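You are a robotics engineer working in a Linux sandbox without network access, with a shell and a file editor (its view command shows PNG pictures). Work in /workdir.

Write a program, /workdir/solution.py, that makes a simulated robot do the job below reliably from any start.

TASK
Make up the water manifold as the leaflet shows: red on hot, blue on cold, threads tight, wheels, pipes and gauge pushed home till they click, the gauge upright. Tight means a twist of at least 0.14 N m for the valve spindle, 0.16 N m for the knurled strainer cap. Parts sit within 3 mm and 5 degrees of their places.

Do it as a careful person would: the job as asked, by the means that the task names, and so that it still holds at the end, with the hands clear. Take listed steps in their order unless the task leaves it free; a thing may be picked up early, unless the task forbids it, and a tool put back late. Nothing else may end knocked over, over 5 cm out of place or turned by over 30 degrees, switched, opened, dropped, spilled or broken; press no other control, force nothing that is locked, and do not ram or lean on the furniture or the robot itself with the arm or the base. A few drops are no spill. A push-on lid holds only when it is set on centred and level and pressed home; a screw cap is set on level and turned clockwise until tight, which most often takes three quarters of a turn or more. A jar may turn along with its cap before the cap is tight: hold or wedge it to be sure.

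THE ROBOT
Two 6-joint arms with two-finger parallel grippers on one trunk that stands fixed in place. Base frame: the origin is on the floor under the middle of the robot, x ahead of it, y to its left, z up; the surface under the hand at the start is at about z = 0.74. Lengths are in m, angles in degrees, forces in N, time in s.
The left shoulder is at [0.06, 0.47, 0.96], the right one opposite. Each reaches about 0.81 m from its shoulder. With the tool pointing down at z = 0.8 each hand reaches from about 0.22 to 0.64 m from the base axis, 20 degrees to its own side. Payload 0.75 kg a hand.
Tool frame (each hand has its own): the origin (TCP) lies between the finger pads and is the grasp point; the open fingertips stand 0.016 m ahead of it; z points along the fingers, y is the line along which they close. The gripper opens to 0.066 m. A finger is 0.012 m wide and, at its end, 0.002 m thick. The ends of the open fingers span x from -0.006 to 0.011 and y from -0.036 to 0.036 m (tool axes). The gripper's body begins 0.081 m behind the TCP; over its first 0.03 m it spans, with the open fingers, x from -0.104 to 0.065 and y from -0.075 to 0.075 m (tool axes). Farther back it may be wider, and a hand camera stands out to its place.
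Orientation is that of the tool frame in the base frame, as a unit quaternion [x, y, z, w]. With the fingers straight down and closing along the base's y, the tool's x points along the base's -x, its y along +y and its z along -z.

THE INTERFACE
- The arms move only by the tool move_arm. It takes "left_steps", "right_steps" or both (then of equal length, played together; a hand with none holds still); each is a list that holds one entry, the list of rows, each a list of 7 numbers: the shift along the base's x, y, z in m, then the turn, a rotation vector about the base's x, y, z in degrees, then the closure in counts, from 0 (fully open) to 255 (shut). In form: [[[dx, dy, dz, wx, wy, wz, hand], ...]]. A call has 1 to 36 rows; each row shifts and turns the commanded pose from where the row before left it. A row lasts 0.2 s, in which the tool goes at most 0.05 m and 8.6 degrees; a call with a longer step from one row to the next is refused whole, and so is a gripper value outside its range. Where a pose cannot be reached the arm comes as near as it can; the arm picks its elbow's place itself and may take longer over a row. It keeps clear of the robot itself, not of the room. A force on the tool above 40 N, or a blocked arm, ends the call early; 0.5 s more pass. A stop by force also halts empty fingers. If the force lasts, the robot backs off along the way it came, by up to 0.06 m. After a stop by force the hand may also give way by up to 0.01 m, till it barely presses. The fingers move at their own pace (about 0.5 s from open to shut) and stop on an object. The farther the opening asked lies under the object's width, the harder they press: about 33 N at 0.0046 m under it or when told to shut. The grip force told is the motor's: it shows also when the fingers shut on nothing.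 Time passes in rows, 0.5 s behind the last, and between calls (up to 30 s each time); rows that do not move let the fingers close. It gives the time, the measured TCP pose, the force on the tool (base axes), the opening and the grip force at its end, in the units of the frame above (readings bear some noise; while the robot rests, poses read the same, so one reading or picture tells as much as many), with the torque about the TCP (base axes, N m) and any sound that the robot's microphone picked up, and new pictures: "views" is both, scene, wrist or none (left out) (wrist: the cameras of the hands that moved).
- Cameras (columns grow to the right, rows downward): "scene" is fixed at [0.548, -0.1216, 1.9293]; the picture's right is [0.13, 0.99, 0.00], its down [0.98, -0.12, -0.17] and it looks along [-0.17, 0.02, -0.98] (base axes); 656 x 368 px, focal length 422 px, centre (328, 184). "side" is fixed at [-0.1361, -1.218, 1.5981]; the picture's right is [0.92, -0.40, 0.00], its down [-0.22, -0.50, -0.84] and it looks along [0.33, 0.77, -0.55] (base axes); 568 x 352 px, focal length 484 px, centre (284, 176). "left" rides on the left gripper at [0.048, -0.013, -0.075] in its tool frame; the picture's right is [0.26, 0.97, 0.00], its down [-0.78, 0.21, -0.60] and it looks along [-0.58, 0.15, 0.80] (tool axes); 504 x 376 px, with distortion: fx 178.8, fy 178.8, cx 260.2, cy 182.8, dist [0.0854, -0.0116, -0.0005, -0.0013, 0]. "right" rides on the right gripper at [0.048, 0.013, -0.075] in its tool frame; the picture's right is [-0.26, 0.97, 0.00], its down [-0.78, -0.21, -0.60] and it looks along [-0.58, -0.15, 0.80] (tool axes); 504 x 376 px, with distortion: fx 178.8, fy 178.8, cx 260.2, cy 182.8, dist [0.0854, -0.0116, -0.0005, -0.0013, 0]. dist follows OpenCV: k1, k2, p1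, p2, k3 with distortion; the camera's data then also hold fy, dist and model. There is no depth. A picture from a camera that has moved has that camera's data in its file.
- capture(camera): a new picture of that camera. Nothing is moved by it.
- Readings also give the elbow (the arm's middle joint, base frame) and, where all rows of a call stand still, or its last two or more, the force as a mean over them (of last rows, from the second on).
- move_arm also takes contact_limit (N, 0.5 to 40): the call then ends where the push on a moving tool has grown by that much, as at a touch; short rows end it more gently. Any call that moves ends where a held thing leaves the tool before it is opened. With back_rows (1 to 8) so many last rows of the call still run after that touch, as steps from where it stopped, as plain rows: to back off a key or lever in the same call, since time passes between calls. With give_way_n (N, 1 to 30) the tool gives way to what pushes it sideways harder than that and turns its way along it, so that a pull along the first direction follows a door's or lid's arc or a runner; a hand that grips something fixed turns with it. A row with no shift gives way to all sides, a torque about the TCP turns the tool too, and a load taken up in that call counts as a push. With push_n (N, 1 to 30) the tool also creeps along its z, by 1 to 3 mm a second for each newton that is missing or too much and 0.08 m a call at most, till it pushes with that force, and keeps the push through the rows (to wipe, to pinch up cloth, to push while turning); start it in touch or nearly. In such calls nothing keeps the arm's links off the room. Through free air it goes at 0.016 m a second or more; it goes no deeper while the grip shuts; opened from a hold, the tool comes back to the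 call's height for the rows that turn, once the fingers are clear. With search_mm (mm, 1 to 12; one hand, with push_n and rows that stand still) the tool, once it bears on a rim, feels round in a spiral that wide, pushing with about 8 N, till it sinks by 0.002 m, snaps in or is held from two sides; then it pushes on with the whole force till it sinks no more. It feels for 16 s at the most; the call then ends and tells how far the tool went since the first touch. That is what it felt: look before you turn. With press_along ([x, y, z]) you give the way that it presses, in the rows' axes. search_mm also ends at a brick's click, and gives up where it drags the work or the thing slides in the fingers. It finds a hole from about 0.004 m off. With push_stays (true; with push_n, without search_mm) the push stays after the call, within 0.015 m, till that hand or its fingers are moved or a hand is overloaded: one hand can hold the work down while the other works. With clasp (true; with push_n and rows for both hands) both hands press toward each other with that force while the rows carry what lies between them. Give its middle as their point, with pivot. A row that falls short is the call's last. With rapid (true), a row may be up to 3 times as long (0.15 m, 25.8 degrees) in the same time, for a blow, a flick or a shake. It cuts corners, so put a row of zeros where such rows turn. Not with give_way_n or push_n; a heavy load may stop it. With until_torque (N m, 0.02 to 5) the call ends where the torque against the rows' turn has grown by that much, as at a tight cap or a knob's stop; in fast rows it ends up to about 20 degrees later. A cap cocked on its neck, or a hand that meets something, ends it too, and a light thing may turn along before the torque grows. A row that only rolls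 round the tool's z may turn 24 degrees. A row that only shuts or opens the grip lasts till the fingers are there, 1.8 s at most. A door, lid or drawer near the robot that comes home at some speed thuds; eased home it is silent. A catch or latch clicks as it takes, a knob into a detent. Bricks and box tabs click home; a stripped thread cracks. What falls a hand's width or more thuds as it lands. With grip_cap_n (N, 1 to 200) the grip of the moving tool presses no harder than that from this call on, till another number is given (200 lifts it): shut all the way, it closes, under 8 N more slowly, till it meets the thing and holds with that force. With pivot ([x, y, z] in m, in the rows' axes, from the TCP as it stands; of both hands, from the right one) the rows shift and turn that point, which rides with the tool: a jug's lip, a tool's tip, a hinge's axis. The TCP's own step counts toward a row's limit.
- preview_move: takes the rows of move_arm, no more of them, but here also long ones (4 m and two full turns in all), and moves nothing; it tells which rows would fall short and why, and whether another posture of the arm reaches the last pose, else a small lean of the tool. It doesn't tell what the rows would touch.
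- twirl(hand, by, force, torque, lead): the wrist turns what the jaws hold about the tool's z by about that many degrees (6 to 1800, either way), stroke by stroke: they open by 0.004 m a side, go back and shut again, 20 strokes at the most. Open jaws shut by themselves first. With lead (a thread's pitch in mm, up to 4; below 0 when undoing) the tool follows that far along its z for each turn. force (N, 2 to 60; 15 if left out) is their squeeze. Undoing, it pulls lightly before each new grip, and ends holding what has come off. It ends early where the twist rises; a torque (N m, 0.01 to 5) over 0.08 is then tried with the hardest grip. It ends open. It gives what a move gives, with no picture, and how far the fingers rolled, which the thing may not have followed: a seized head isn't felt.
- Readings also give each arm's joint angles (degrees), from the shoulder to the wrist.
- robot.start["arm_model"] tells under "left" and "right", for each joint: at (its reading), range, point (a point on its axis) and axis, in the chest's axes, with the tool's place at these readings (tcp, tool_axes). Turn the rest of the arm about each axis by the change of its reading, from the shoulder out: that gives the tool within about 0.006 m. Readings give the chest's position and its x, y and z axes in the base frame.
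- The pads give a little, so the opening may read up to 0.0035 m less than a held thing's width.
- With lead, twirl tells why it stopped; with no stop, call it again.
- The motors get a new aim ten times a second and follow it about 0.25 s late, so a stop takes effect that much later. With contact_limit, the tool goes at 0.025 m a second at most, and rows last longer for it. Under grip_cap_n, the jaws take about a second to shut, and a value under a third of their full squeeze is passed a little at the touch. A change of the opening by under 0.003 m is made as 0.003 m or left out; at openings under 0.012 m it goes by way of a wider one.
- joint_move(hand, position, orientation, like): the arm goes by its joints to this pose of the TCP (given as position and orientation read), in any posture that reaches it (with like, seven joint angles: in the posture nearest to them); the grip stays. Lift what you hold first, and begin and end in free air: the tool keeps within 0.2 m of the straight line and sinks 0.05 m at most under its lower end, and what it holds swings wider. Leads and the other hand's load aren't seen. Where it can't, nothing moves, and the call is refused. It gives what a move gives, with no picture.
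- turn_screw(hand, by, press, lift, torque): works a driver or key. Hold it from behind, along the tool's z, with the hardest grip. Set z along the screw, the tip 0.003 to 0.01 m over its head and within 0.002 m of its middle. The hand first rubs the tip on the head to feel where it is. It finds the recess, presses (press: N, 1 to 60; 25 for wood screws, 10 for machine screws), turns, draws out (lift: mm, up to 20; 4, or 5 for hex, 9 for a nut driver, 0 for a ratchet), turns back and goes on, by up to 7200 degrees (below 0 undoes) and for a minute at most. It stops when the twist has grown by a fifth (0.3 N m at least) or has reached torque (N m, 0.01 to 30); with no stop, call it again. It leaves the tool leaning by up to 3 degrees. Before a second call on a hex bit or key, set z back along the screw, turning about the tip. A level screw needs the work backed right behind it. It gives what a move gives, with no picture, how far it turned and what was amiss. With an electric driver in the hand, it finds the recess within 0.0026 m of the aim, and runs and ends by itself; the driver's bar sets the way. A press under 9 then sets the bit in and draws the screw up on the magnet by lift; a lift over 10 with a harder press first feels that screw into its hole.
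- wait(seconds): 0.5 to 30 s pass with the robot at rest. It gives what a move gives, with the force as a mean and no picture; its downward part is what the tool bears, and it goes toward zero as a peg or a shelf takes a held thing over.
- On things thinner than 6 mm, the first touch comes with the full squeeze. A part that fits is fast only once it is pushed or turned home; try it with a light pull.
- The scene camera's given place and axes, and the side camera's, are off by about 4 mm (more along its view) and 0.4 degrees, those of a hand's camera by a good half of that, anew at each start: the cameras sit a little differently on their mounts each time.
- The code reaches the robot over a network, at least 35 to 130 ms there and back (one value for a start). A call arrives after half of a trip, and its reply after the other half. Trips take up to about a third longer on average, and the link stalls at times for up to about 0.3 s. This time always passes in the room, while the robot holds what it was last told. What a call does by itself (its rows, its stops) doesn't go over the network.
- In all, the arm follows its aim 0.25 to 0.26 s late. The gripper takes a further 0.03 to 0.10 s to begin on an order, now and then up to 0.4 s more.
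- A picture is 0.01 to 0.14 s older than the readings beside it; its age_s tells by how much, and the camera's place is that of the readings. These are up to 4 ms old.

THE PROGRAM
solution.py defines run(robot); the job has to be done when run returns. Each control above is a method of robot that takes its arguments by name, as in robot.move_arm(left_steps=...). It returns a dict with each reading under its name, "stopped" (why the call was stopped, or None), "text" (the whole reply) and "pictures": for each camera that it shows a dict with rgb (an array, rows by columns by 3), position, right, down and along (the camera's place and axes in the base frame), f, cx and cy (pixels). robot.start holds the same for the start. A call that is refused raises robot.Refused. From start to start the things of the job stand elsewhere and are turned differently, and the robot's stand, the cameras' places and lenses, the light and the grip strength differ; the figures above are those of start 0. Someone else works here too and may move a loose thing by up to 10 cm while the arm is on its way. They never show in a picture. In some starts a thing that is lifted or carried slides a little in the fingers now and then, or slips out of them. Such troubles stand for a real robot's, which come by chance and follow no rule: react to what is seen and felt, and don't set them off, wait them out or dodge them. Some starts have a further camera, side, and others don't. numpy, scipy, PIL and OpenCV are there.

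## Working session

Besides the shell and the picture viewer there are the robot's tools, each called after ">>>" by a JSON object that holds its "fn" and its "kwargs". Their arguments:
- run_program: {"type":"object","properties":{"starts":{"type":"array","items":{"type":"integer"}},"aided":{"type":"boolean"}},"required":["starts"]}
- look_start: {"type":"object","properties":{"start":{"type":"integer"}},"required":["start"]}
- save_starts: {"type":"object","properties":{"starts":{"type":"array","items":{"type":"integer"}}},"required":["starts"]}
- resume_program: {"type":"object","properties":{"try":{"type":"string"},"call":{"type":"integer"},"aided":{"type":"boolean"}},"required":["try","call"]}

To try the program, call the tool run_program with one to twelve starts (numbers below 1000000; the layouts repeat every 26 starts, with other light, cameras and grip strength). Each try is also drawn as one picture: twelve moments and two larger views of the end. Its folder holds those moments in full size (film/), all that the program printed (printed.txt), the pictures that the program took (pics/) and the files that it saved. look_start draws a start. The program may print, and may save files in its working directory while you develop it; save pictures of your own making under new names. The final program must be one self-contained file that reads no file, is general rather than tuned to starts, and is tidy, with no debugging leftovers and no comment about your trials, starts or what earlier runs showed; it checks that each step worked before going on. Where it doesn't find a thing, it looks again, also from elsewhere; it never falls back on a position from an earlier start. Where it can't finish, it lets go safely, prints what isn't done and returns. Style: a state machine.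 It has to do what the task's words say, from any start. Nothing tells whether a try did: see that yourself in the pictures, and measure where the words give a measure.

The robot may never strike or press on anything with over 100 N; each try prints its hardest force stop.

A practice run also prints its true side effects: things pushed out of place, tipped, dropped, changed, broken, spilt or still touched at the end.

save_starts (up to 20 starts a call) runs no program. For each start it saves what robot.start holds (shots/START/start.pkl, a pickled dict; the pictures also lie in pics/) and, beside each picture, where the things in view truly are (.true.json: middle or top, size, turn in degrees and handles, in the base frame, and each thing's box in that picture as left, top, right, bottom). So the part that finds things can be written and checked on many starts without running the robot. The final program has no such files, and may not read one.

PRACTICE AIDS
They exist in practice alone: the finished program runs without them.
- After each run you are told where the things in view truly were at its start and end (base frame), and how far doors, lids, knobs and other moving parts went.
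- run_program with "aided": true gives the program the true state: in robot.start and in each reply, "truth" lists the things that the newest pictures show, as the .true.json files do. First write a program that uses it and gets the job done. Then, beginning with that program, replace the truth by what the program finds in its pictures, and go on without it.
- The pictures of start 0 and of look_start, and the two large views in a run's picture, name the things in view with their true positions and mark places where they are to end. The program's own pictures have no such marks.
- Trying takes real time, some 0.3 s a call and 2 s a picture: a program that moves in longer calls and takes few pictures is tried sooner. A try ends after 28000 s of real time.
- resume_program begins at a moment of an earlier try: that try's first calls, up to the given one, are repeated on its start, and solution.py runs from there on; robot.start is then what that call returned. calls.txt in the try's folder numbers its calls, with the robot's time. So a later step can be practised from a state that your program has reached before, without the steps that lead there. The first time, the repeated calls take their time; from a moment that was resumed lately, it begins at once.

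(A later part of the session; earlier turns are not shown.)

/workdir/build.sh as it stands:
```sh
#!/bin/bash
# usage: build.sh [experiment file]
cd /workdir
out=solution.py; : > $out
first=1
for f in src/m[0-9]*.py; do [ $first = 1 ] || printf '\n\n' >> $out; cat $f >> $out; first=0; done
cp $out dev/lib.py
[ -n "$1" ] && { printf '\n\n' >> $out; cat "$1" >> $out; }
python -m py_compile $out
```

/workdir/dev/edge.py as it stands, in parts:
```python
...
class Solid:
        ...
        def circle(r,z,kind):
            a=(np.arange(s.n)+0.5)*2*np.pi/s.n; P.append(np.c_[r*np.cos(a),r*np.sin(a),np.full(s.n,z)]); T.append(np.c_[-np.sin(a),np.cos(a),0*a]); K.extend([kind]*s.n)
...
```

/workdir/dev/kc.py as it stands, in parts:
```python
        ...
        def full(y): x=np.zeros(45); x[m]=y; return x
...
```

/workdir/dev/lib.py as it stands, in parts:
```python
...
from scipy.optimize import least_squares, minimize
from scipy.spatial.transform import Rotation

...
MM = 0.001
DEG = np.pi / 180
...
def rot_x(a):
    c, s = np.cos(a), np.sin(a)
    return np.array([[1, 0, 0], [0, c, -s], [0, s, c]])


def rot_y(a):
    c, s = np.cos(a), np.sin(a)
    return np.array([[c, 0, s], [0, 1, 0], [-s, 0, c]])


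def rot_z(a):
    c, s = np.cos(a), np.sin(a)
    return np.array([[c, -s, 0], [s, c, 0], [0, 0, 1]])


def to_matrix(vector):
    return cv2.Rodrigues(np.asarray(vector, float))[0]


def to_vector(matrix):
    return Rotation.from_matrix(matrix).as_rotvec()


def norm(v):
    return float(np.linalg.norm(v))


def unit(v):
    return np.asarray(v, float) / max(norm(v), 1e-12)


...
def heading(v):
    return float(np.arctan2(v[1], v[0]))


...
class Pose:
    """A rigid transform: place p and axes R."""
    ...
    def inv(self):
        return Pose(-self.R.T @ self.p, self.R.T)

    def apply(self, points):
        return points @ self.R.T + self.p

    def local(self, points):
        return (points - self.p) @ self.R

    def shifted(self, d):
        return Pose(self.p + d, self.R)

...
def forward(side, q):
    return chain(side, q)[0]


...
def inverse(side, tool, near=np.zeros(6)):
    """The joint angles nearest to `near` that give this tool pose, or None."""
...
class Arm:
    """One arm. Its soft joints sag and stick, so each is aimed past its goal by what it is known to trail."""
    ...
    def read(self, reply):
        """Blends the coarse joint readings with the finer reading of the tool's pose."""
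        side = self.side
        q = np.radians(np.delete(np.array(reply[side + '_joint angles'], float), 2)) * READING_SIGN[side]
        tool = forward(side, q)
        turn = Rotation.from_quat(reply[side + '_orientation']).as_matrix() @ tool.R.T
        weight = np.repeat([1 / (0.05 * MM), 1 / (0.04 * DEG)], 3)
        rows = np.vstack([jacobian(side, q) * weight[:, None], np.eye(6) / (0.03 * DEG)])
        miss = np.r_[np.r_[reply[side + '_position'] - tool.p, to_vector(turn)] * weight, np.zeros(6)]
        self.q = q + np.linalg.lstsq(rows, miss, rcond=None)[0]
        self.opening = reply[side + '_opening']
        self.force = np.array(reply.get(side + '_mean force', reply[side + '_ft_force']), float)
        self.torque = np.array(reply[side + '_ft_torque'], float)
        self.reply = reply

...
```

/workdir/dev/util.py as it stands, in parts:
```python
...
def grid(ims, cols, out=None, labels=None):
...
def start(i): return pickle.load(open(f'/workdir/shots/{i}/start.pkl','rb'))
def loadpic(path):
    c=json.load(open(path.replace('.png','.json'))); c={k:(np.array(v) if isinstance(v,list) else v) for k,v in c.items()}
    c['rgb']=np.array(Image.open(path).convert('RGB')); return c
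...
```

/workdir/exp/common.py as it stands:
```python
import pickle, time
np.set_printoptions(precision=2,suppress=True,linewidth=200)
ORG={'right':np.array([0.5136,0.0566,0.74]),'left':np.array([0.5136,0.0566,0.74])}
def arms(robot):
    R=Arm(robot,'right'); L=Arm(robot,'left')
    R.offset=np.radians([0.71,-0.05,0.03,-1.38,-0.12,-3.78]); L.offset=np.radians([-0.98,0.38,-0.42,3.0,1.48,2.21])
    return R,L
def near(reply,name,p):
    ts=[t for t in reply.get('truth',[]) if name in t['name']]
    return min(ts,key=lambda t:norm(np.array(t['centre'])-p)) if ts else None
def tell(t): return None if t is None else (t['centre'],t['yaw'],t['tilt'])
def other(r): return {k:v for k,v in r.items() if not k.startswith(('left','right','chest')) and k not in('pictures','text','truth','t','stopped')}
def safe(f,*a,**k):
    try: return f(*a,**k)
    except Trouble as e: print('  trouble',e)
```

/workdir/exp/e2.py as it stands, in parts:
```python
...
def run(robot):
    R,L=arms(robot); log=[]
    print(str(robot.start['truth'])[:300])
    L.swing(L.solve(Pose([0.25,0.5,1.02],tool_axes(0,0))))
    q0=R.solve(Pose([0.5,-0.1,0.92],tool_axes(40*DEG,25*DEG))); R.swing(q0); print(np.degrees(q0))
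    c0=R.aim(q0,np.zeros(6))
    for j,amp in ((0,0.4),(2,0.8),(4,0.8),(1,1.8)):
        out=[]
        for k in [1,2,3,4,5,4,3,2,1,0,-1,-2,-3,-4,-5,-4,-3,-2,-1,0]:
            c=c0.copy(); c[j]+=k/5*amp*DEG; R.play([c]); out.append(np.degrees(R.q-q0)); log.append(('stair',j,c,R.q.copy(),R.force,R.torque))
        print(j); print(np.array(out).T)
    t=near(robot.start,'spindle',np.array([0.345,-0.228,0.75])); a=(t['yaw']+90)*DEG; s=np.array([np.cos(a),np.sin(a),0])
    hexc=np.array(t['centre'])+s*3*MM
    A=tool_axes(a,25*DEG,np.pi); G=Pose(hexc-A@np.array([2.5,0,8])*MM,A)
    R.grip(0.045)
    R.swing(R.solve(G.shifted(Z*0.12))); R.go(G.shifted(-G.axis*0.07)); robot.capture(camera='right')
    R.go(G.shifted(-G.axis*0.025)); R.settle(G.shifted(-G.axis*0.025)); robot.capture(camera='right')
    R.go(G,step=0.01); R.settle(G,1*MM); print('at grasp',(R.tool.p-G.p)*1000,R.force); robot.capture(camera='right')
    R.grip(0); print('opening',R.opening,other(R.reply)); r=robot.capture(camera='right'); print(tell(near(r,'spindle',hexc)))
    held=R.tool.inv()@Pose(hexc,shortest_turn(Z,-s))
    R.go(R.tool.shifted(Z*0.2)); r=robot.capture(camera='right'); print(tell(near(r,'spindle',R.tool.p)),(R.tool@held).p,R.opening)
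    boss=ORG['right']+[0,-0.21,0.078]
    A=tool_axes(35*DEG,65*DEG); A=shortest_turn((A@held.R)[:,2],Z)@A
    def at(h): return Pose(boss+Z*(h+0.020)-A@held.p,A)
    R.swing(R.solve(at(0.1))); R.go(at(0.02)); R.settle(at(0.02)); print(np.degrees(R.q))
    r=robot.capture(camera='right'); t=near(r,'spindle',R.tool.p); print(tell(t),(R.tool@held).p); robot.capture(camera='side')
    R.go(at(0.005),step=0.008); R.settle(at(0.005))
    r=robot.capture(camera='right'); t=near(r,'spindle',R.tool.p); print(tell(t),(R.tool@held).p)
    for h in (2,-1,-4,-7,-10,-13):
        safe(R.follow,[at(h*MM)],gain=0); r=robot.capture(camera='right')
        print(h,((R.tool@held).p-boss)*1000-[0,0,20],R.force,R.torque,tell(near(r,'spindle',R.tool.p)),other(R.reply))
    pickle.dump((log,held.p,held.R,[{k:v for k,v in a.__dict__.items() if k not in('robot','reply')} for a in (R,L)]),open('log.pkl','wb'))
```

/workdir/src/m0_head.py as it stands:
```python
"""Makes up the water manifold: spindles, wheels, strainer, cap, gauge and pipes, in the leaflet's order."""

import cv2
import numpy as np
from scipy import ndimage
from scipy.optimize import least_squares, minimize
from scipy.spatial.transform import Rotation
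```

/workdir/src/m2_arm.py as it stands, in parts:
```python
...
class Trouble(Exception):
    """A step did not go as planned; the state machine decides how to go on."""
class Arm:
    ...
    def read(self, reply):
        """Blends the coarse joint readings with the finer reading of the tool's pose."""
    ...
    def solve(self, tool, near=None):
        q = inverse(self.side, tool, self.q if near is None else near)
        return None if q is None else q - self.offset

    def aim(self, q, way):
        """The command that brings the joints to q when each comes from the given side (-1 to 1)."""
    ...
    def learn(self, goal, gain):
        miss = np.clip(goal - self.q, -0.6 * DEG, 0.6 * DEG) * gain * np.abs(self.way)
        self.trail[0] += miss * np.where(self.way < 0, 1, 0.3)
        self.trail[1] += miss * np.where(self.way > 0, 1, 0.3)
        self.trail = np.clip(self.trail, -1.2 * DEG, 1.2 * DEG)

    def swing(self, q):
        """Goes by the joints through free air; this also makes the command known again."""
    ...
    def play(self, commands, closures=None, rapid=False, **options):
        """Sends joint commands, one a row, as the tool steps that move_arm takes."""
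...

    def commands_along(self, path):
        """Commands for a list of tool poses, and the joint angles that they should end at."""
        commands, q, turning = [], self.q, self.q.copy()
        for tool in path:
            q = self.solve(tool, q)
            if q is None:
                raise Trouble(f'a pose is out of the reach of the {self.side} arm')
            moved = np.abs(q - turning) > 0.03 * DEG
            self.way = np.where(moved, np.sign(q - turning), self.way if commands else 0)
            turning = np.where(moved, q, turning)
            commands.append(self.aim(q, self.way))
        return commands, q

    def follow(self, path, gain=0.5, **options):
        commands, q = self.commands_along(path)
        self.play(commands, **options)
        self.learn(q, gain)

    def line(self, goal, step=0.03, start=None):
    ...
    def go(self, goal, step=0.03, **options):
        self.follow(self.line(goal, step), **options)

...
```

View /workdir/v/a.png

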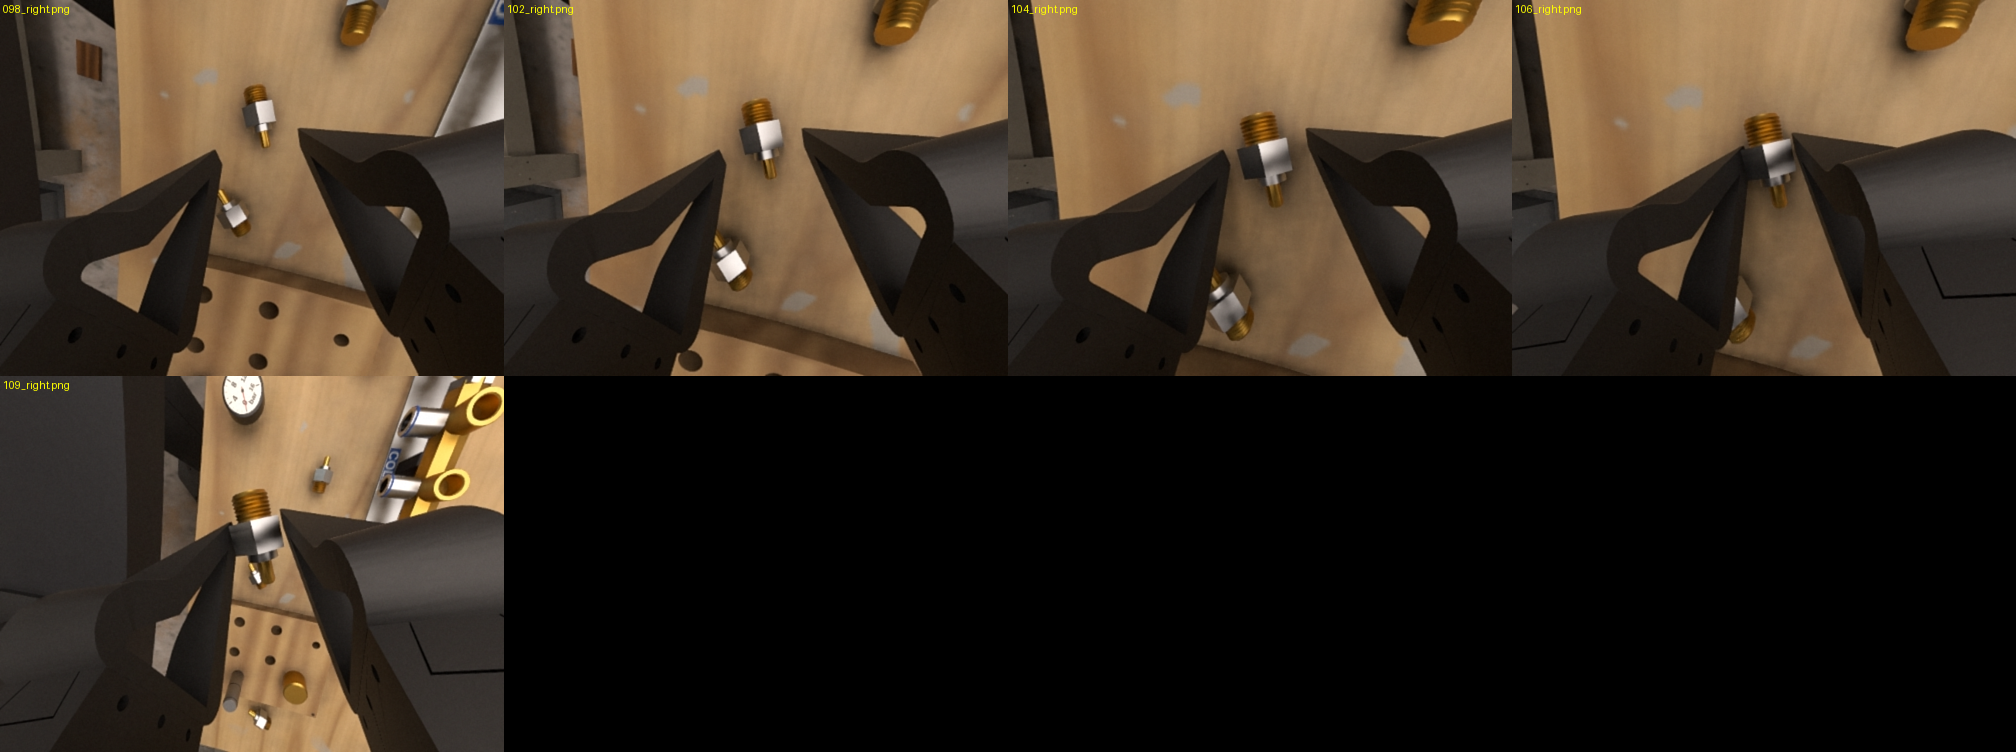

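```bash
cd /workdir; python - <<'E'
s=open('src/m2_arm.py').read()
s=s.replace('''    def commands_along(self, path):
        """Commands for a list of tool poses, and the joint angles that they should end at."""
        commands, q, turning = [], self.q, self.q.copy()
        for tool in path:
            q = self.solve(tool, q)
            if q is None:
                raise Trouble(f'a pose is out of the reach of the {self.side} arm')
            moved = np.abs(q - turning) > 0.03 * DEG
            self.way = np.where(moved, np.sign(q - turning), self.way if commands else 0)
            turning = np.where(moved, q, turning)
            commands.append(self.aim(q, self.way))
        return commands, q

    def follow(self, path, gain=0.5, **options):
        commands, q = self.commands_along(path)
        self.play(commands, **options)
        self.learn(q, gain)
''','''    def joints_along(self, path):
        qs = [self.q]
        for tool in path:
            qs.append(self.solve(tool, qs[-1]))
            if qs[-1] is None:
                raise Trouble(f'a pose is out of the reach of the {self.side} arm')
        return qs[1:]

    def commands_along(self, qs):
        commands, turning = [], self.q.copy()
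        for q in qs:
            moved = np.abs(q - turning) > 0.04 * DEG
            self.way = np.where(moved, np.sign(q - turning), self.way if commands else 0)
            turning = np.where(moved, q, turning)
            commands.append(self.aim(q, self.way))
        return commands

    def follow(self, path, gain=0.5, **options):
        qs = self.joints_along(path)
        self.play(self.commands_along(qs), **options)
        self.learn(qs[-1], gain)

    def travel(self, stations, pace=1.0):
        """Goes through free air from one set of joint angles to the next, easing off at the end."""
        fine = [self.q]
        for q in stations:
            fine += list(np.linspace(fine[-1], q, 25)[1:])
        tools = [forward(self.side, q) for q in fine]
        rows = np.cumsum([0] + [max(norm(b.p - a.p) / 0.04, norm(to_vector(b.R @ a.R.T)) / (7.5 * DEG),
                                    np.abs(r - q).max() / (12 * DEG), 1e-6) / pace
                                for a, b, q, r in zip(tools, tools[1:], fine, fine[1:])])
        n = int(np.ceil(rows[-1]))
        marks = np.r_[0.5, np.arange(1.5, n), n - 0.15, n] / n * rows[-1] if n > 1 else rows[-1:]
        qs = np.array([np.interp(marks, rows, column) for column in np.array(fine).T]).T
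        self.play(self.commands_along(qs), rapid=pace > 1)
''')
open('src/m2_arm.py','w').write(s)
s=open('exp/e2.py').read()
a=s.index("    q0=R.solve"); b=s.index("    t=near(robot.start")
s=s[:a]+s[b:]
s=s.replace("R.swing(R.solve(at(0.1)));","q=R.solve(at(0.12),np.zeros(6)); print(np.degrees(R.q),np.degrees(q)); R.go(R.tool.shifted(Z*0.1)); R.travel([R.solve(at(0.22),q),q],pace=2); print(np.degrees(R.q-q));")
s=s.replace("    print(str(robot.start['truth'])[:300])\n","")
open('exp/e2.py','w').write(s)
E
./build.sh exp/e2.py
```

```text
(no output)
```

>>> {"fn": "run_program", "kwargs": {"starts": [0], "aided": true}}

```text
start 0: the program ran to its end; ended at 30 s after 38 calls; force stops 0; side effects: mani spindle2 is still touched; picture: runs/009_start0/film.png
truly, at the start (base frame, m): mesh strainer middle [0.333, -0.505, 0.787], turned -75.0 degrees; valve spindle middle [0.387, -0.593, 0.752], turned -112.0 degrees; red handwheel middle [0.399, 0.068, 0.751], turned 72.0 degrees; red pipe tail middle [0.337, 0.187, 0.754], turned -90.0 degrees; valve spindle middle [0.333, -0.313, 0.752], turned -141.0 degrees; red handwheel middle [0.605, 0.26, 0.751], turned -49.0 degrees; red pipe tail middle [0.337, 0.281, 0.754], turned -90.0 degrees; valve spindle middle [0.345, -0.228, 0.752], turned 23.0 degrees; blue handwheel middle [0.608, -0.023, 0.751], turned -150.0 degrees; blue pipe tail middle [0.337, 0.137, 0.754], turned -90.0 degrees; valve spindle middle [0.401, -0.144, 0.752], turned 178.0 degrees; blue handwheel middle [0.424, -0.002, 0.751], turned 32.0 degrees; blue pipe tail middle [0.337, 0.235, 0.754], turned -90.0 degrees; knurled strainer cap middle [0.433, -0.487, 0.773], turned -116.0 degrees; pressure gauge middle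 [0.281, -0.08, 0.763], turned 68.0 degrees
truly, at the end (base frame, m): mesh strainer middle [0.333, -0.505, 0.787], turned -75.0 degrees; valve spindle middle [0.387, -0.593, 0.752], turned -112.0 degrees; red handwheel middle [0.399, 0.068, 0.751], turned 72.0 degrees; red pipe tail middle [0.337, 0.187, 0.754], turned -90.0 degrees; valve spindle middle [0.333, -0.313, 0.752], turned -141.0 degrees; red handwheel middle [0.605, 0.26, 0.751], turned -49.0 degrees; red pipe tail middle [0.337, 0.281, 0.754], turned -90.0 degrees; valve spindle middle [0.517, -0.152, 0.84], turned 125.0 degrees; blue handwheel middle [0.608, -0.023, 0.751], turned -150.0 degrees; blue pipe tail middle [0.337, 0.137, 0.754], turned -90.0 degrees; valve spindle middle [0.401, -0.144, 0.752], turned 178.0 degrees; blue handwheel middle [0.424, -0.002, 0.751], turned 32.0 degrees; blue pipe tail middle [0.337, 0.235, 0.754], turned -90.0 degrees; knurled strainer cap middle [0.433, -0.487, 0.773], turned -116.0 degrees; pressure gauge middle [0.281, -0.08, 0.763], turned 68.0 degrees; leaflet middle [0.776, -0.118, 0.873], turned -94.0 degrees
at grasp [-0.3  -0.27 -0.18] [-5.2 -5.   4.9]
opening 0.0264 {}
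([0.346, -0.227, 0.752], 23.0, 90)
([0.346, -0.229, 0.95], 22.0, 90) [ 0.34 -0.23  0.95] 0.0264
[ 26.23   4.53 108.63  28.29  67.89  87.32] [ 34.19  14.42 114.34   1.18 -13.61   3.84]
[ 0.06 -0.13  0.19 -0.29  0.2   0.34]
[ 34.16  28.54 116.77   1.81 -30.39   3.3 ]
([0.515, -0.154, 0.862], 125.0, 1) [ 0.51 -0.15  0.86]
([0.514, -0.153, 0.846], 125.0, 1) [ 0.51 -0.15  0.84]
2 [-0.36 -0.51  2.13] [-6.4 -5.   3.7] [-0.08  0.1   0.02] ([0.514, -0.153, 0.843], 125.0, 0) {}
-1 [-0.36 -0.62 -0.6 ] [-7.  -4.7  4.7] [-0.17  0.28 -0.02] ([0.514, -0.153, 0.84], 125.0, 0) {}
-4 [ 0.27 -0.36 -1.27] [-5.3 -4.1  6.3] [-0.23  0.25  0.03] ([0.514, -0.153, 0.84], 125.0, 0) {}
-7 [ 1.2  -0.37 -1.36] [-11.   -9.   10.8] [-0.21  0.33  0.11] ([0.515, -0.153, 0.84], 125.0, 1) {}
-10 [ 2.84  0.47 -1.44] [-9.7 -9.  11.5] [-0.19  0.32  0.12] ([0.517, -0.152, 0.84], 125.0, 5) {}
-13 [ 3.51  0.67 -1.4 ] [-2.7 -4.2 11.8] [-0.09  0.1  -0.04] ([0.517, -0.152, 0.84], 125.0, 7) {}
```

```bash
cd /workdir; tail -5 runs/009*/calls.txt | cut -c1-200; cd dev;  python -c "
from util import *
fs=sorted(glob.glob('../runs/009_start0/pics/*right.png'))[6:]
grid([Image.open(f).crop((150,20,370,220)).resize((440,400),Image.LANCZOS) for f in fs[:8]],4,'../v/a.png',[os.path.basename(f) for f in fs])
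"
```

```text
34 28.3 s capture
35 29.1 s move_arm
36 29.2 s capture
37 30.0 s move_arm
38 30.1 s capture
```

View /workdir/v/a.png

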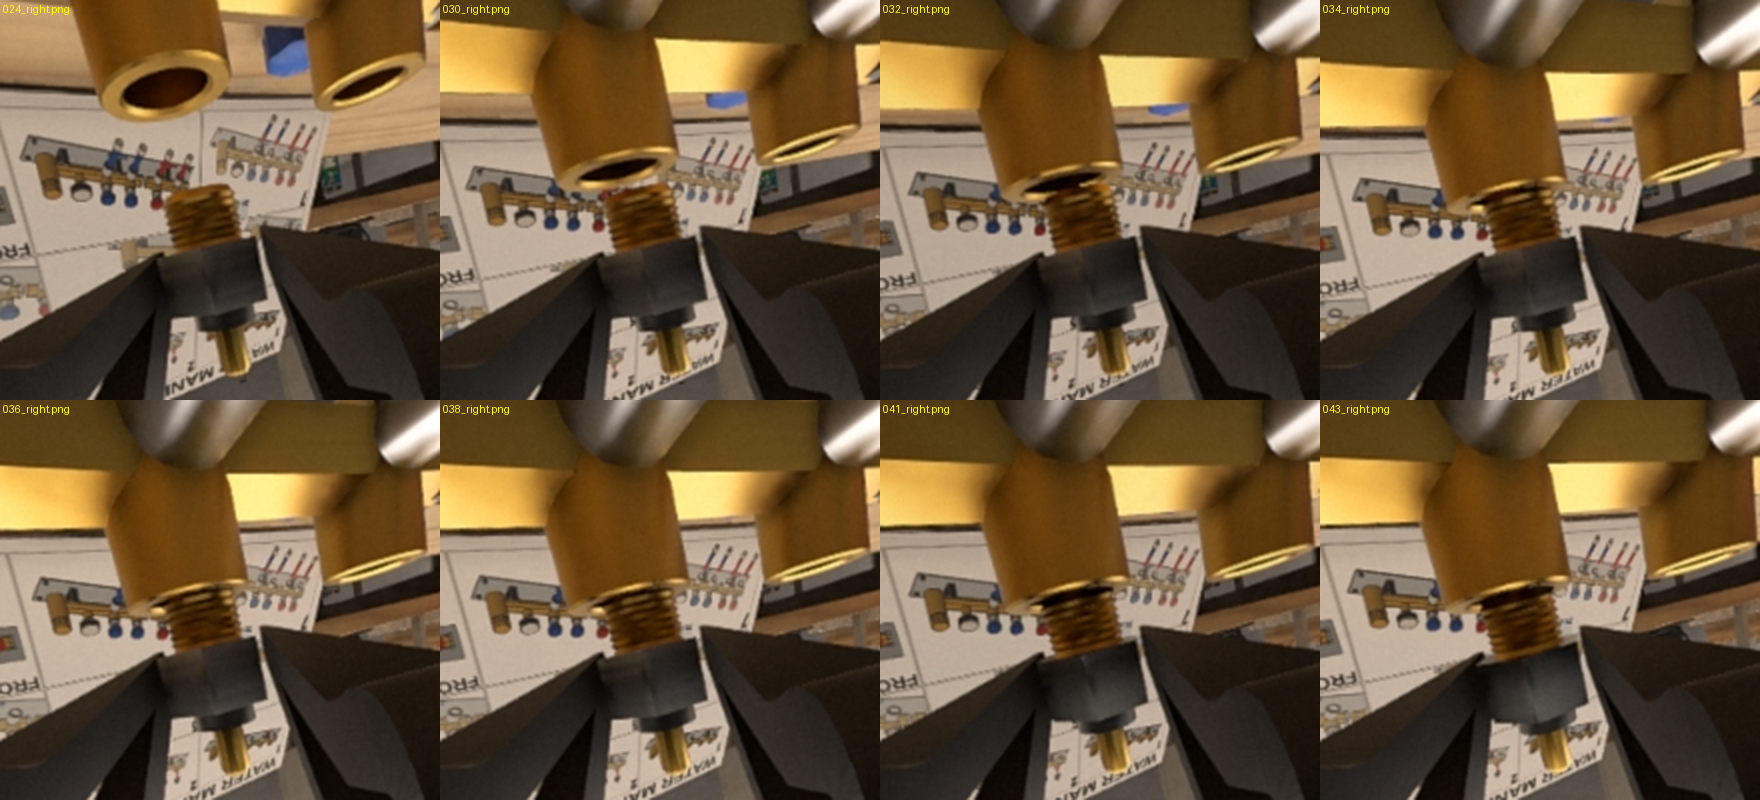

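```bash
cd /workdir/dev; cat ba.py; python -c "
import pickle;print({k:round(float(v),2) for k,v in pickle.load(open('G3.pkl','rb')).items()})"
```

```text
from util import *; from mani import *
import time
np.set_printoptions(precision=2,suppress=True,linewidth=200)
def usable(cam,S,mask=None,drop=()):
    P,T,K,cnt=gather(S,cam.p); uv=cam.px(P); h,w=cam.rgb.shape[:2]
    ok=((P-cam.p)@cam.R[:,2]>0.02)&(uv[:,0]>4)&(uv[:,0]<w-5)&(uv[:,1]>4)&(uv[:,1]<h-5)
    for d in drop: ok&=K!=d
    i=np.flatnonzero(ok); ok[i]=~hidden(P[i],cam.p,S)
    if mask is not None:
        i=np.flatnonzero(ok); ok[i]=~mask[uv[i,1].round().astype(int),uv[i,0].round().astype(int)]
    t=cam.px(P+T*1e-4)-uv; L=np.linalg.norm(t,axis=1); ok&=L>0.15*np.median(L[ok]) if ok.any() else ok
    n=np.c_[-t[:,1],t[:,0]]/np.maximum(L,1e-9)[:,None]
    return P,uv,n,K,ok,cnt
def assoc(img,uv,n,sig,floor=6):
    t,g=strength(img,uv,n,np.ceil(2.5*sig+1))
    pk=(g[:,1:-1]>=g[:,:-2])&(g[:,1:-1]>g[:,2:])
    den=g[:,:-2]-2*g[:,1:-1]+g[:,2:]; off=t[1:-1]+0.25*(g[:,:-2]-g[:,2:])/np.minimum(den,-1e-6)
    s=np.where(pk,np.minimum(g[:,1:-1],40)**2*np.exp(-0.5*(np.clip(off,-99,99)/sig)**2),0)
    j=s.argmax(1); r=np.arange(len(uv)); return off[r,j],s[r,j]/(s.sum(1)+floor**2*2)
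def posejac(cam,P,n):
    uv=cam.px(P); J=[]
    for k in range(6):
        d=np.zeros(6); d[k]=1e-5; c=cam.moved(cam.p+d[:3],rm(d[3:])@cam.R); J.append(((c.px(P)-uv)*n).sum(1)/1e-5)
    return np.array(J).T
def darkmask(rgb):
    d=(cv2.GaussianBlur(rgb,(0,0),1).max(2)<62).astype(np.uint8); d=cv2.morphologyEx(d,cv2.MORPH_OPEN,np.ones((5,5)))
    n,lab=cv2.connectedComponents(d); keep=set(lab[-1])|set(lab[150:,0])|set(lab[150:,-1]); keep.discard(0)
    return cv2.dilate(np.isin(lab,list(keep)).astype(np.uint8),np.ones((9,9)))>0
def orimaps(rgb,sig):
    im=cv2.GaussianBlur(rgb.astype(np.float32),(0,0),0.8); gx=cv2.Sobel(im,cv2.CV_32F,1,0)/8; gy=cv2.Sobel(im,cv2.CV_32F,0,1)/8
    M=[]
    for a in np.arange(8)*np.pi/8:
        al=np.linalg.norm(gx*np.cos(a)+gy*np.sin(a),axis=2); ac=np.linalg.norm(-gx*np.sin(a)+gy*np.cos(a),axis=2)
        m=np.clip((al-ac)/15,-1,1).astype(np.float32); M.append(cv2.GaussianBlur(m,(0,0),sig))
    return np.array(M)
def coarse(cam,S,mask,tcp,rng=8,step=1.0):
    P,uv,n,K,ok,_=usable(cam,S,None,DROP); P=P[ok]; n=n[ok]
    if len(P)<50: return None
    M=orimaps(cam.rgb,2.0); M[:,mask]=0; k=np.round(np.arctan2(n[:,1],n[:,0])/np.pi*8).astype(int)%8
    g=np.radians(np.arange(-rng,rng+.01,step)); W=np.array(np.meshgrid(g,g,g)).reshape(3,-1).T
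    out=[]
    for piv in (tcp,cam.p):
        Rs=Rot.from_rotvec(W).as_matrix(); ps=piv+Rs@(cam.p-piv)
        Q=(P[None,::2]-ps[:,None])@(Rs@cam.R); u=cam.lens(Q).round().astype(int)
        sc=M[k[None,::2],np.clip(u[...,1],0,375),np.clip(u[...,0],0,503)].mean(1)
        out+=[cam.moved(ps[j],Rs[j]@cam.R) for j in np.argsort(-sc)[[0,5,20]]]
    return out
DROP=('bar:rim','plate:foot','plate:side','boss:foot','gb:foot','out:foot','label:foot','label:side','ring:side','leg:rim')
def refine(cam,S,mask,sigs=(5,4,3,3,2,2,1.5,1,1),prior=(0.006,0.08)):
    img=cam.rgb.astype(np.float32); c0=cam
    for sig in sigs:
        P,uv,n,K,ok,_=usable(cam,S,mask,DROP); P,uv,n=P[ok],uv[ok],n[ok]
        if len(P)<30: return cam,0,0
        off,w=assoc(img,uv,n,sig); J=posejac(cam,P,n); x0=np.r_[cam.p-c0.p,rv(cam.R@c0.R.T)]
        L=np.diag(np.r_[[prior[0]**-2]*3,[prior[1]**-2]*3]); d=np.zeros(6)
        for it in range(4):
            ww=w/(1+((J@d-off)/sig*1.5)**2)/sig**2*0.2
            d=np.linalg.solve(J.T@(J*ww[:,None])+L,J.T@(ww*off)-L@x0)
        cam=cam.moved(cam.p+d[:3],rm(d[3:])@cam.R)
    return cam,float((w*(np.abs(off)<1)).mean()),len(P)
def bundle(views,G,keys,sigs,model=manifold,drop=None):
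    G=dict(G)
    for sig in sigs:
        H=np.eye(len(keys))*0.01; b=np.zeros(len(keys)); back=[]; tot=[]
        for v in views:
            cam=v['cam']; S=model(G,v['o']); P,uv,n,K,ok,cnt=usable(cam,S,v['mask'],DROP if drop is None else drop)
            if ok.sum()<30: back.append(None); continue
            off,w=assoc(cam.rgb.astype(np.float32),uv[ok],n[ok],sig); w=w/(1+(off/sig*1.5)**2)/sig**2*0.2
            Jp=posejac(cam,P[ok],n[ok]); Jg=[]
            for k in keys:
                g=dict(G); g[k]+=0.01; Jg.append(((cam.px(gather(model(g,v['o']),cam.p,cnt)[0][ok])-uv[ok])*n[ok]).sum(1)/0.01)
            Jg=np.array(Jg).T; c0=v['cam0']; x0=np.r_[cam.p-c0.p,rv(cam.R@c0.R.T)]; L=np.diag(np.r_[[v['pr'][0]**-2]*3,[v['pr'][1]**-2]*3])
            A=np.linalg.inv(Jp.T@(Jp*w[:,None])+L); B=Jp.T@(Jg*w[:,None]); c=Jp.T@(w*off)-L@x0
            H+=Jg.T@(Jg*w[:,None])-B.T@A@B; b+=Jg.T@(w*off)-B.T@A@c; back.append((A,B,c)); v['q']=float((np.abs(off)<0.7).mean()); v['n']=ok.sum(); v['H']=np.linalg.inv(A)-L
        d=np.linalg.solve(H,b)
        for k,x in zip(keys,d): G[k]=round(float(G[k]+x),2)
        for v,bk in zip(views,back):
            if bk: x=bk[0]@(bk[2]-bk[1]@d); v['cam']=v['cam'].moved(v['cam'].p+x[:3],rm(x[3:])@v['cam'].R)
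        print(sig,np.mean([v.get('q',0) for v in views]).round(3),np.abs(d).max().round(2),flush=True)
    return G
if __name__=='__main__':
    G=dict(G0,py0=-380,py1=48,px0=-41,px1=43,xo=46,ox=0,oy=0)
    def model(g,o): return manifold(g,np.array(o)+[g['ox']/1000,g['oy']/1000,0])
    views=[]
    for i in range(26):
        s=start(i); pp=[t['centre'] for t in truth(i) if 'pipe' in t['name']]
        if len(pp)<4: continue
        o=[pp[0][0]+0.171,min(p[1] for p in pp)-0.137+0.062,0.74]
        for n in ('scene','side'):
            c=Cam(s['pictures'][n]); mask=cv2.dilate(cv2.morphologyEx((c.rgb.max(2)-c.rgb.min(2)<14).astype(np.uint8)&(c.rgb.max(2)<110).astype(np.uint8),cv2.MORPH_OPEN,np.ones((5,5))),np.ones((5,5)))>0
            c2,q,m=refine(c,manifold(G,o),mask,(3,3,2,2,1.5,1),(0.004,0.007))
            if q>0.35 and m>300: views.append(dict(cam=c2,cam0=c,o=o,mask=mask,pr=(0.004,0.007)))
        print(i,np.round(o,3),len(views))
    G=bundle(views,G,[k for k in G if k not in('y1','rr','xr','h0','h1','c1','pz')],(1.5,1.5,1,1,0.7,0.7),model)
    print(G); pickle.dump(G,open('G1.pkl','wb'))
{'y1': 0.0, 'y2': -65.0, 'y3': -144.99, 'y4': -210.0, 'yg': -277.04, 'ys': -345.06, 'zb': 45.0, 'rb': 14.9, 'rb2': 14.38, 'hb': 78.05, 'bb': 10.56, 'rg': 10.91, 'rg2': 10.37, 'hg': 78.06, 'bg': 7.37, 'rs': 19.87, 'rs2': 19.95, 'hs': 89.25, 'fs': 24.02, 'bs': 12.29, 'ro': 12.37, 'ro2': 12.51, 'xo': 45.31, 'bo': 7.99, 'af': 16.02, 'px0': -34.62, 'px1': 44.23, 'py0': -379.25, 'py1': 49.46, 'pz': 2.84, 'h0': -96.94, 'h1': 32.91, 'c1': -115.04, 'rr': 12.81, 'xr0': 39.37, 'xr1': 41.97, 'k1': -31.93, 'k2': -178.03, 'k3': -308.31, 'kw': 7.49, 'kx': 18.15, 'kz': 37.0, 'pr': 17.55, 'pt': 6.11, 'l0': -33.3, 'l1': -21.55, 'lw': 20.53, 'ly1': -35.37, 'ly2': -178.83}
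```

```bash
cd /workdir/src
cat > m3_shape.py <<'E'
# ---------------------------------------------------------------- shapes (drawn in mm)

def polygon(sides, radius, phase=0.0):
    a = phase * DEG + np.arange(sides) * 2 * np.pi / sides
    return radius * np.c_[np.cos(a), np.sin(a)]


def rectangle(x0, x1, y0, y1):
    return np.array([[x0, y0], [x1, y0], [x1, y1], [x0, y1]], float)


class Solid:
    """An upright cylinder or prism in its own frame. `shows` names the edges that a camera can make out."""

    def __init__(self, z0, z1, section, at=(0, 0, 0), axes=np.eye(3), shows='foot side top', rings=()):
        self.frame = Pose(np.array(at) * MM, axes)
        self.z0, self.z1, self.shows = z0 * MM, z1 * MM, shows
        self.radius = section * MM if np.isscalar(section) else None
        self.outline = (polygon(12, section) if self.radius else section) * MM
        self.rings = [(r * MM, z * MM) for r, z in rings]

    def planes(self):
        """Twelve side planes and two end planes, as outward normals and offsets."""
        along = np.roll(self.outline, -1, 0) - self.outline
        normals = np.c_[along[:, 1], -along[:, 0]] / np.linalg.norm(along, axis=1)[:, None]
        sides = np.c_[normals, np.zeros(len(normals)), (normals * self.outline).sum(1)]
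        planes = np.vstack([np.resize(sides, (12, 4)), [0, 0, 1, self.z1], [0, 0, -1, -self.z0]])
        normals = planes[:, :3] @ self.frame.R.T
        return np.c_[normals, planes[:, 3] + normals @ self.frame.p]

    def creases(self, step):
        """Points and tangents on the edges that do not depend on where the camera is."""
        found = [np.zeros((0, 6))]
        ends = [z for z, name in ((self.z0, 'foot'), (self.z1, 'top')) if name in self.shows]
        for r, z in self.rings + [(self.radius, z) for z in ends if self.radius]:
            around = polygon(max(12, int(2 * np.pi * r / step)), 1, 3)
            found.append(np.c_[r * around, np.full(len(around), z), -around[:, 1], around[:, 0], 0 * around[:, 0]])
        if not self.radius:
            for a, b in zip(self.outline, np.roll(self.outline, -1, 0)):
                found += [segment(np.r_[a, z], np.r_[b, z], step) for z in ends]
                if 'side' in self.shows:
                    found.append(segment(np.r_[a, self.z0], np.r_[a, self.z1], step))
        return self.placed(np.vstack(found))

    def silhouette(self, eye, step):
        e = self.frame.local(eye)
        if not self.radius or 'side' not in self.shows or np.hypot(e[0], e[1]) <= self.radius:
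            return np.zeros((0, 6))
        spread = np.arccos(self.radius / np.hypot(e[0], e[1]))
        feet = [self.radius * np.array([np.cos(a), np.sin(a)]) for a in (heading(e) - spread, heading(e) + spread)]
        return self.placed(np.vstack([segment(np.r_[f, self.z0], np.r_[f, self.z1], step) for f in feet]))

    def placed(self, samples):
        return np.c_[self.frame.apply(samples[:, :3]), samples[:, 3:] @ self.frame.R.T]

    def corners(self):
        return self.frame.apply(np.vstack([np.c_[self.outline, np.full(len(self.outline), z)]
                                           for z in (self.z0, self.z1)]))


def segment(a, b, step):
    n = max(1, int(round(norm(b - a) / step)))
    return np.c_[a + (np.arange(n)[:, None] + 0.5) / n * (b - a), np.tile(unit(b - a), (n, 1))]


def behind(points, eye, planes, margin):
    """Which points lie behind one of the convex bodies, each grown by the margin, as seen from the eye."""
    room = planes[..., 3] + margin - planes[..., :3] @ eye
    rate = np.einsum('bpi,ni->nbp', planes[..., :3], points - eye, optimize=True)
    t = room / np.where(np.abs(rate) < 1e-12, 1e-12, rate)
    enter = np.where(rate < 0, t, 0).max(2)
    leave = np.where(rate >= 0, t, 1).min(2)
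    return (np.minimum(leave, 1) > np.maximum(enter, 0)).any(1)


class Shape:
    """A thing made of solids: gives its visible edges and how far points are from it."""

    def __init__(self, solids, step=2.0):
        self.solids, self.step = solids, step * MM
        self.planes = np.array([s.planes() for s in solids])
        self.creases = np.vstack([s.creases(self.step) for s in solids])
        self.corners = np.vstack([s.corners() for s in solids])
        self.low, self.high = self.corners.min(0), self.corners.max(0)

    def edges(self, eye):
        samples = np.vstack([self.creases] + [s.silhouette(eye, self.step) for s in self.solids])
        return samples[~behind(samples[:, :3], eye, self.planes, -0.15 * MM)]

    def distance(self, points, up_to):
        """The least distance of the points from the shape; anything over up_to reads as up_to."""
        points = points[((points > self.low - up_to) & (points < self.high + up_to)).all(1)]
        if not len(points):
            return up_to
        depth = (points @ self.planes[..., :3].reshape(-1, 3).T).reshape(len(points), -1, 14) - self.planes[..., 3]
        flank, end = depth[..., :12].max(2), depth[..., 12:].max(2)
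        outside = np.hypot(np.maximum(flank, 0), np.maximum(end, 0))
        return min(up_to, float((outside + np.minimum(np.maximum(flank, end), 0)).min()))


TOWARD_ROBOT = rot_y(-np.pi / 2)
ALONG_BAR = rot_x(-np.pi / 2)
VALVE_Y = (0, -65, -145, -210)
GAUGE_Y, STRAINER_Y = -277, -345
BAR_Z, BOSS_TOP, STRAINER_TOP, OUTLET_X = 45, 78, 89.2, -45.3
PLATE = (-34.6, 44.2, -379.3, 49.5)
PLATE_TOP = 2.8


def manifold_solids():
    solids = [Solid(0, PLATE_TOP, rectangle(*PLATE), shows='top'),
              Solid(BAR_Z, BOSS_TOP - 0.3, 10.9, (0, GAUGE_Y, 0), shows='side', rings=[(10.4, 78), (7.4, 78)]),
              Solid(24, STRAINER_TOP, 19.9, (0, STRAINER_Y, 0), rings=[(12.3, STRAINER_TOP)])]
    for y in VALVE_Y:
        solids += [Solid(BAR_Z, BOSS_TOP - 0.3, 14.9, (0, y, 0), shows='side', rings=[(14.4, 78), (10.55, 78)]),
                   Solid(0, -OUTLET_X, 12.4, (0, y, BAR_Z), TOWARD_ROBOT, 'side top', [(8, -OUTLET_X)]),
                   Solid(39.4, 42, 12.8, (0, y, BAR_Z), TOWARD_ROBOT, 'foot top')]
    for y0, y1 in ((-97, 33), (STRAINER_Y, -115)):
        solids += [Solid(y0, y1, polygon(8, 16), (0, 0, BAR_Z), ALONG_BAR, 'foot side'),
                   Solid(y1 - 2, y1 + 6, polygon(6, 17.5), (0, 0, BAR_Z), ALONG_BAR)]
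    solids += [Solid(PLATE_TOP, 37, rectangle(-18, 18, -7.5, 7.5), (0, y, 0), shows='foot side')
               for y in (-32, -178, -308)]
    solids += [Solid(0, PLATE_TOP + 0.2, rectangle(-33.3, -21.5, -20.5, 20.5), (0, y, 0), shows='top')
               for y in (-35.4, -178.8)]
    return solids


MANIFOLD = Shape(manifold_solids(), 3.5)

# A finger, slice by slice from its tip: z, from x, to x, inner face, outer face.
FINGER = np.array([[16, -3, 8, 0, 2.5], [8, -5, 10, 0, 5], [0, -7, 12, 0, 7], [-10, -10.5, 15, 0.5, 10],
                   [-20, -14, 18, 1, 13], [-30, -18, 21, 2, 17], [-40, -22, 24.5, 3, 21],
                   [-52, -26, 30, 3.5, 23], [-64, -28, 32, 4, 24], [-81, -24, 27, 5, 24]]) * MM


def finger_points(opening, sign):
    z, x0, x1, y0, y1 = FINGER.T
    return np.vstack([np.c_[x, sign * (y + opening / 2), z] for x in (x0, (x0 + x1) / 2, x1) for y in (y0, y1)])


def finger_planes(opening):
    """Both fingers as convex bodies, for working out what they hide."""
    hull = ConvexHull(finger_points(opening, 1)).equations * [1, 1, 1, -1]
    return np.array([hull, hull * [1, -1, 1, 1]])
E
cat > m4_vision.py <<'E'
# ---------------------------------------------------------------- cameras and edge fitting

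def given_pose(picture):
    axes = np.array([picture['right'], picture['down'], picture['along']], float).T
    return Pose(picture['position'], to_matrix(to_vector(axes)))


class View:
    """A picture, the camera's pose and, for a hand camera, the hand that shows in it."""

    def __init__(self, picture, pose, tool=None, opening=None):
        self.rgb = np.asarray(picture['rgb'])
        self.image = self.rgb.astype(np.float32)
        self.pose, self.tool, self.opening = pose, tool, opening
        self.focal = np.array([picture['f'], picture.get('fy', picture['f'])], float)
        self.centre = np.array([picture['cx'], picture['cy']]) - 0.5
        self.lens = np.array(picture.get('dist', np.zeros(5)), float)
        self.fingers = finger_planes(opening) if tool else None

    def project(self, points):
        c = self.pose.local(points)
        x, y = (c[..., i] / np.maximum(c[..., 2], 1e-3) for i in (0, 1))
        k1, k2, p1, p2, _ = self.lens
        r2 = np.minimum(x * x + y * y, 4.0)
        g = 1 + k1 * r2 + k2 * r2 * r2
        bent = np.stack([x * g + 2 * p1 * x * y + p2 * (r2 + 2 * x * x),
                         y * g + p1 * (r2 + 2 * y * y) + 2 * p2 * x * y], -1)
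        return bent * self.focal + self.centre

    def framed(self, points, border=4):
        pixels, size = self.project(points), np.array(self.rgb.shape[1::-1])
        return (self.pose.local(points)[..., 2] > 0.02) & ((pixels > border) & (pixels < size - 1 - border)).all(-1)

    def shows(self, points, others=()):
        """Which points are in the picture and not behind the fingers or the other (shape, pose) pairs."""
        seen = self.framed(points)
        if self.tool and seen.any():
            seen[seen] = ~behind(self.tool.local(points[seen]), self.tool.local(self.pose.p), self.fingers, 0.8 * MM)
        for shape, pose in others:
            if seen.any():
                seen[seen] = ~behind(pose.local(points[seen]), pose.local(self.pose.p), shape.planes, -0.15 * MM)
        return seen

    def outline(self, shape, pose, others=()):
        """The shape's visible edge points and their tangents, in the shape's frame."""
        samples = shape.edges(pose.local(self.pose.p))
        samples = samples[self.shows(pose.apply(samples[:, :3]), others)]
        ray = pose.local(self.pose.p) - samples[:, :3]
        end_on = np.abs((ray * samples[:, 3:]).sum(1)) > 0.97 * np.linalg.norm(ray, axis=1)
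        return samples[~end_on]

    def normals(self, samples, pose):
        points = pose.apply(samples[:, :3])
        pixels = self.project(points)
        t = self.project(points + samples[:, 3:] @ pose.R.T * 1e-4) - pixels
        return points, pixels, t[:, ::-1] * [-1, 1] / np.maximum(np.linalg.norm(t, axis=1), 1e-9)[:, None]

    def sample(self, pixels, image=None):
        pixels = pixels.astype(np.float32)
        return cv2.remap(self.image if image is None else image, pixels[..., 0], pixels[..., 1], cv2.INTER_CUBIC,
                         borderMode=cv2.BORDER_REPLICATE)

    def nearest_edges(self, pixels, normals, spread):
        """How far along its normal each pixel has the likeliest edge, and how clear that choice is."""
        reach = np.ceil(2.5 * spread + 1)
        t = np.arange(-reach - 0.5, reach + 0.6, 0.5)
        across = pixels[:, None] + t[:, None] * normals[:, None]
        along = (normals[:, ::-1] * [-0.8, 0.8])[:, None]
        profile = sum(self.sample(across + k * along) for k in (-1, 0, 1)) / 3
        step = np.linalg.norm(profile[:, 2:] - profile[:, :-2], axis=2) / (0.35 + profile[:, 1:-1].mean(2) / 200)
        before, here, after = step[:, :-2], step[:, 1:-1], step[:, 2:]
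        place = t[2:-2] + np.clip(0.25 * (before - after) / np.minimum(before - 2 * here + after, -1e-6), -1, 1)
        vote = ((here >= before) & (here > after)) * np.minimum(here, 40) ** 2 * np.exp(-0.5 * (place / spread) ** 2)
        best = np.arange(len(pixels)), vote.argmax(1)
        return place[best], vote[best] / (vote.sum(1) + 72)


def nudged(pose, x):
    return Pose(pose.p + x[:3], to_matrix(x[3:]) @ pose.R)


def difference(pose, base):
    return np.r_[pose.p - base.p, to_vector(pose.R @ base.R.T)]


class Fit:
    """A fitted pose, the share of its edges that the pictures bear out, and what they tell about it."""

    def __init__(self, pose, score=0.0, count=0, information=np.zeros((6, 6))):
        self.pose, self.score, self.count, self.information = pose, score, count, information


def fit_edges(views, shape, pose, doubt, spreads=(3, 2, 1.5, 1, 1), others=(), expected=None):
    """Moves the pose till the shape's edges lie on those in the views. doubt: covariance about the expected pose."""
    prior, expected = np.linalg.inv(doubt), expected or pose
    for k, spread in enumerate(spreads):
        if k % 3 == 0:
            outlines = [view.outline(shape, pose, others) for view in views]
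            if sum(map(len, outlines)) < 12:
                return Fit(pose)
        slopes, gaps, weights = [], [], []
        for view, samples in zip(views, outlines):
            if len(samples):
                points, pixels, normals = view.normals(samples, pose)
                gap, weight = view.nearest_edges(pixels, normals, spread)
                shift = ((view.project(points + 1e-5 * np.eye(3)[:, None]) - pixels) * normals).sum(2).T / 1e-5
                slopes.append(np.c_[shift, np.cross(points - pose.p, shift)])
                gaps.append(gap)
                weights.append(weight)
        slope, gap, weight = np.vstack(slopes), np.concatenate(gaps), np.concatenate(weights)
        x = np.zeros(6)
        for _ in range(4):
            trust = 0.5 * weight / (spread ** 2 + 2.25 * (slope @ x - gap) ** 2)
            information = slope.T @ (slope * trust[:, None])
            x = np.linalg.solve(information + prior, slope.T @ (trust * gap) - prior @ difference(pose, expected))
        pose = nudged(pose, x)
    return Fit(pose, float(np.mean(weight * (np.abs(slope @ x - gap) < 0.9))), len(gap), information)


def doubt_of(shift, turn, axes=np.eye(3)):
    """Covariance of a pose from its spread along and about the given axes (mm, degrees)."""
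    spread = np.r_[np.broadcast_to(shift, 3) * MM, np.broadcast_to(turn, 3) * DEG]
    frame = np.kron(np.eye(2), axes)
    return frame @ np.diag(spread ** 2) @ frame.T
E
sed -i 's/^from scipy.spatial.transform/from scipy.spatial import ConvexHull\nfrom scipy.spatial.transform/' m0_head.py
cd ..; ./build.sh; cat > dev/dv.py <<'E'
from util import grid,loadpic,glob,pickle,Image,json,os,start,truth,ortho
from lib import *
np.set_printoptions(precision=2,suppress=True,linewidth=200)
def overlay(view,items,s=4,box=None,gamma=0.8,others=(),fingers=False):
    im=cv2.resize((255*(view.rgb/255.)**gamma).astype(np.uint8),None,fx=s,fy=s,interpolation=cv2.INTER_CUBIC); allp=[]
    cols=[(0,255,0),(255,0,255),(0,255,255),(255,255,0),(255,0,0)]
    for k,(shape,pose) in enumerate(items):
        P=pose.apply(view.outline(shape,pose,list(others)+[it for it in items if it[1] is not pose])[:,:3]); U=view.project(P); allp.append(U)
        for u in U: cv2.circle(im,tuple(int(x) for x in np.round(((u+0.5)*s-0.5)*8)),8,cols[k%5],-1,cv2.LINE_AA,3)
    if fingers:
        for sg in (1,-1):
            for u in view.project(view.tool.apply(finger_points(view.opening,sg))):
                if np.abs(u).max()<1000: cv2.circle(im,tuple(int(x) for x in np.round(((u+0.5)*s-0.5)*8)),14,(255,0,0),-1,cv2.LINE_AA,3)
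    if isinstance(box,(int,float)):
        c=view.project(items[0][1].apply((items[0][0].low+items[0][0].high)/2)); box=(c[0]-box,c[1]-box,c[0]+box,c[1]+box)
    im=Image.fromarray(im)
    return im.crop([int(b*s) for b in box]) if box else im
NOM={'right':(np.array([47.26,12.16,-75.84])*MM,),'left':(np.array([48.62,-12.76,-74.72])*MM,)}
E
cat > dev/t1.py <<'E'
from dv import *
off=np.radians([0.71,-0.05,0.03,-1.38,-0.12,-3.78])
s0=start(0); A=Arm(type('r',(),{'start':s0}),'right'); M=A.tool.inv()@given_pose(s0['pictures']['right']); print(M.p*1000)
def view(f,opening):
    pic=loadpic(f); T=given_pose(pic)@M.inv(); q=inverse('right',T); T=forward('right',q+off)
    return View(pic,T@M.shifted(np.array([-2.5,-0.11,1.65])*MM),T,opening)
def spindle(g):
    return Shape([Solid(0,g['t1'],g['rt'],shows='foot side'),Solid(g['t1'],g['h1'],polygon(6,g['rh'])),Solid(g['h1'],g['c1'],g['rc'],shows='side top'),Solid(g['c1'],g['s1'],g['rs'],shows='side top')],1.5)
g=dict(t1=13,rt=9.5,h1=27,rh=13.86,c1=32,rc=7,s1=46,rs=3.5)
org=Pose([0.5136,0.0566,0.74]); ims=[]
fs=sorted(glob.glob('../runs/009_start0/pics/*right.png')); print([os.path.basename(f) for f in fs])
for f,z in ((fs[6],0.862),(fs[7],0.846),(fs[9],0.840)):
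    v=view(f,0.0264); sp=Pose([0.514,-0.153,z-0.023],rot_z(125*DEG))
    ft=fit_edges([v],MANIFOLD,org,doubt_of(5,2)); print(ft.score,ft.count,(ft.pose.apply(np.array([0,-.21,.078]))-[0.5136,-.1534,.818])*1000)
    f2=fit_edges([v],spindle(g),sp,doubt_of(3,3)); print(f2.score,f2.count,f2.pose.p*1000)
    ims.append(overlay(v,[(spindle(g),sp),(MANIFOLD,ft.pose)],4,(170,40,340,230),fingers=True))
grid(ims,3,'../v/a.png')
E
cd dev; python t1.py
```

```text
[ 47.51  12.4  -76.05]
['000_right.png', '006_right.png', '008_right.png', '010_right.png', '012_right.png', '015_right.png', '024_right.png', '030_right.png', '032_right.png', '034_right.png', '036_right.png', '038_right.png', '041_right.png', '043_right.png']
0.5037480188910947 331 [ 3.15 -0.77 -1.29]
0.47447765485040466 143 [ 511.41 -154.84  840.2 ]
0.5972362956709388 418 [ 2.63 -1.35  0.28]
0.5695803575109437 140 [ 510.51 -154.99  824.44]
0.6829264622773494 444 [ 0.98 -2.36  1.18]
0.4900740096611194 141 [ 509.56 -154.08  818.23]
```

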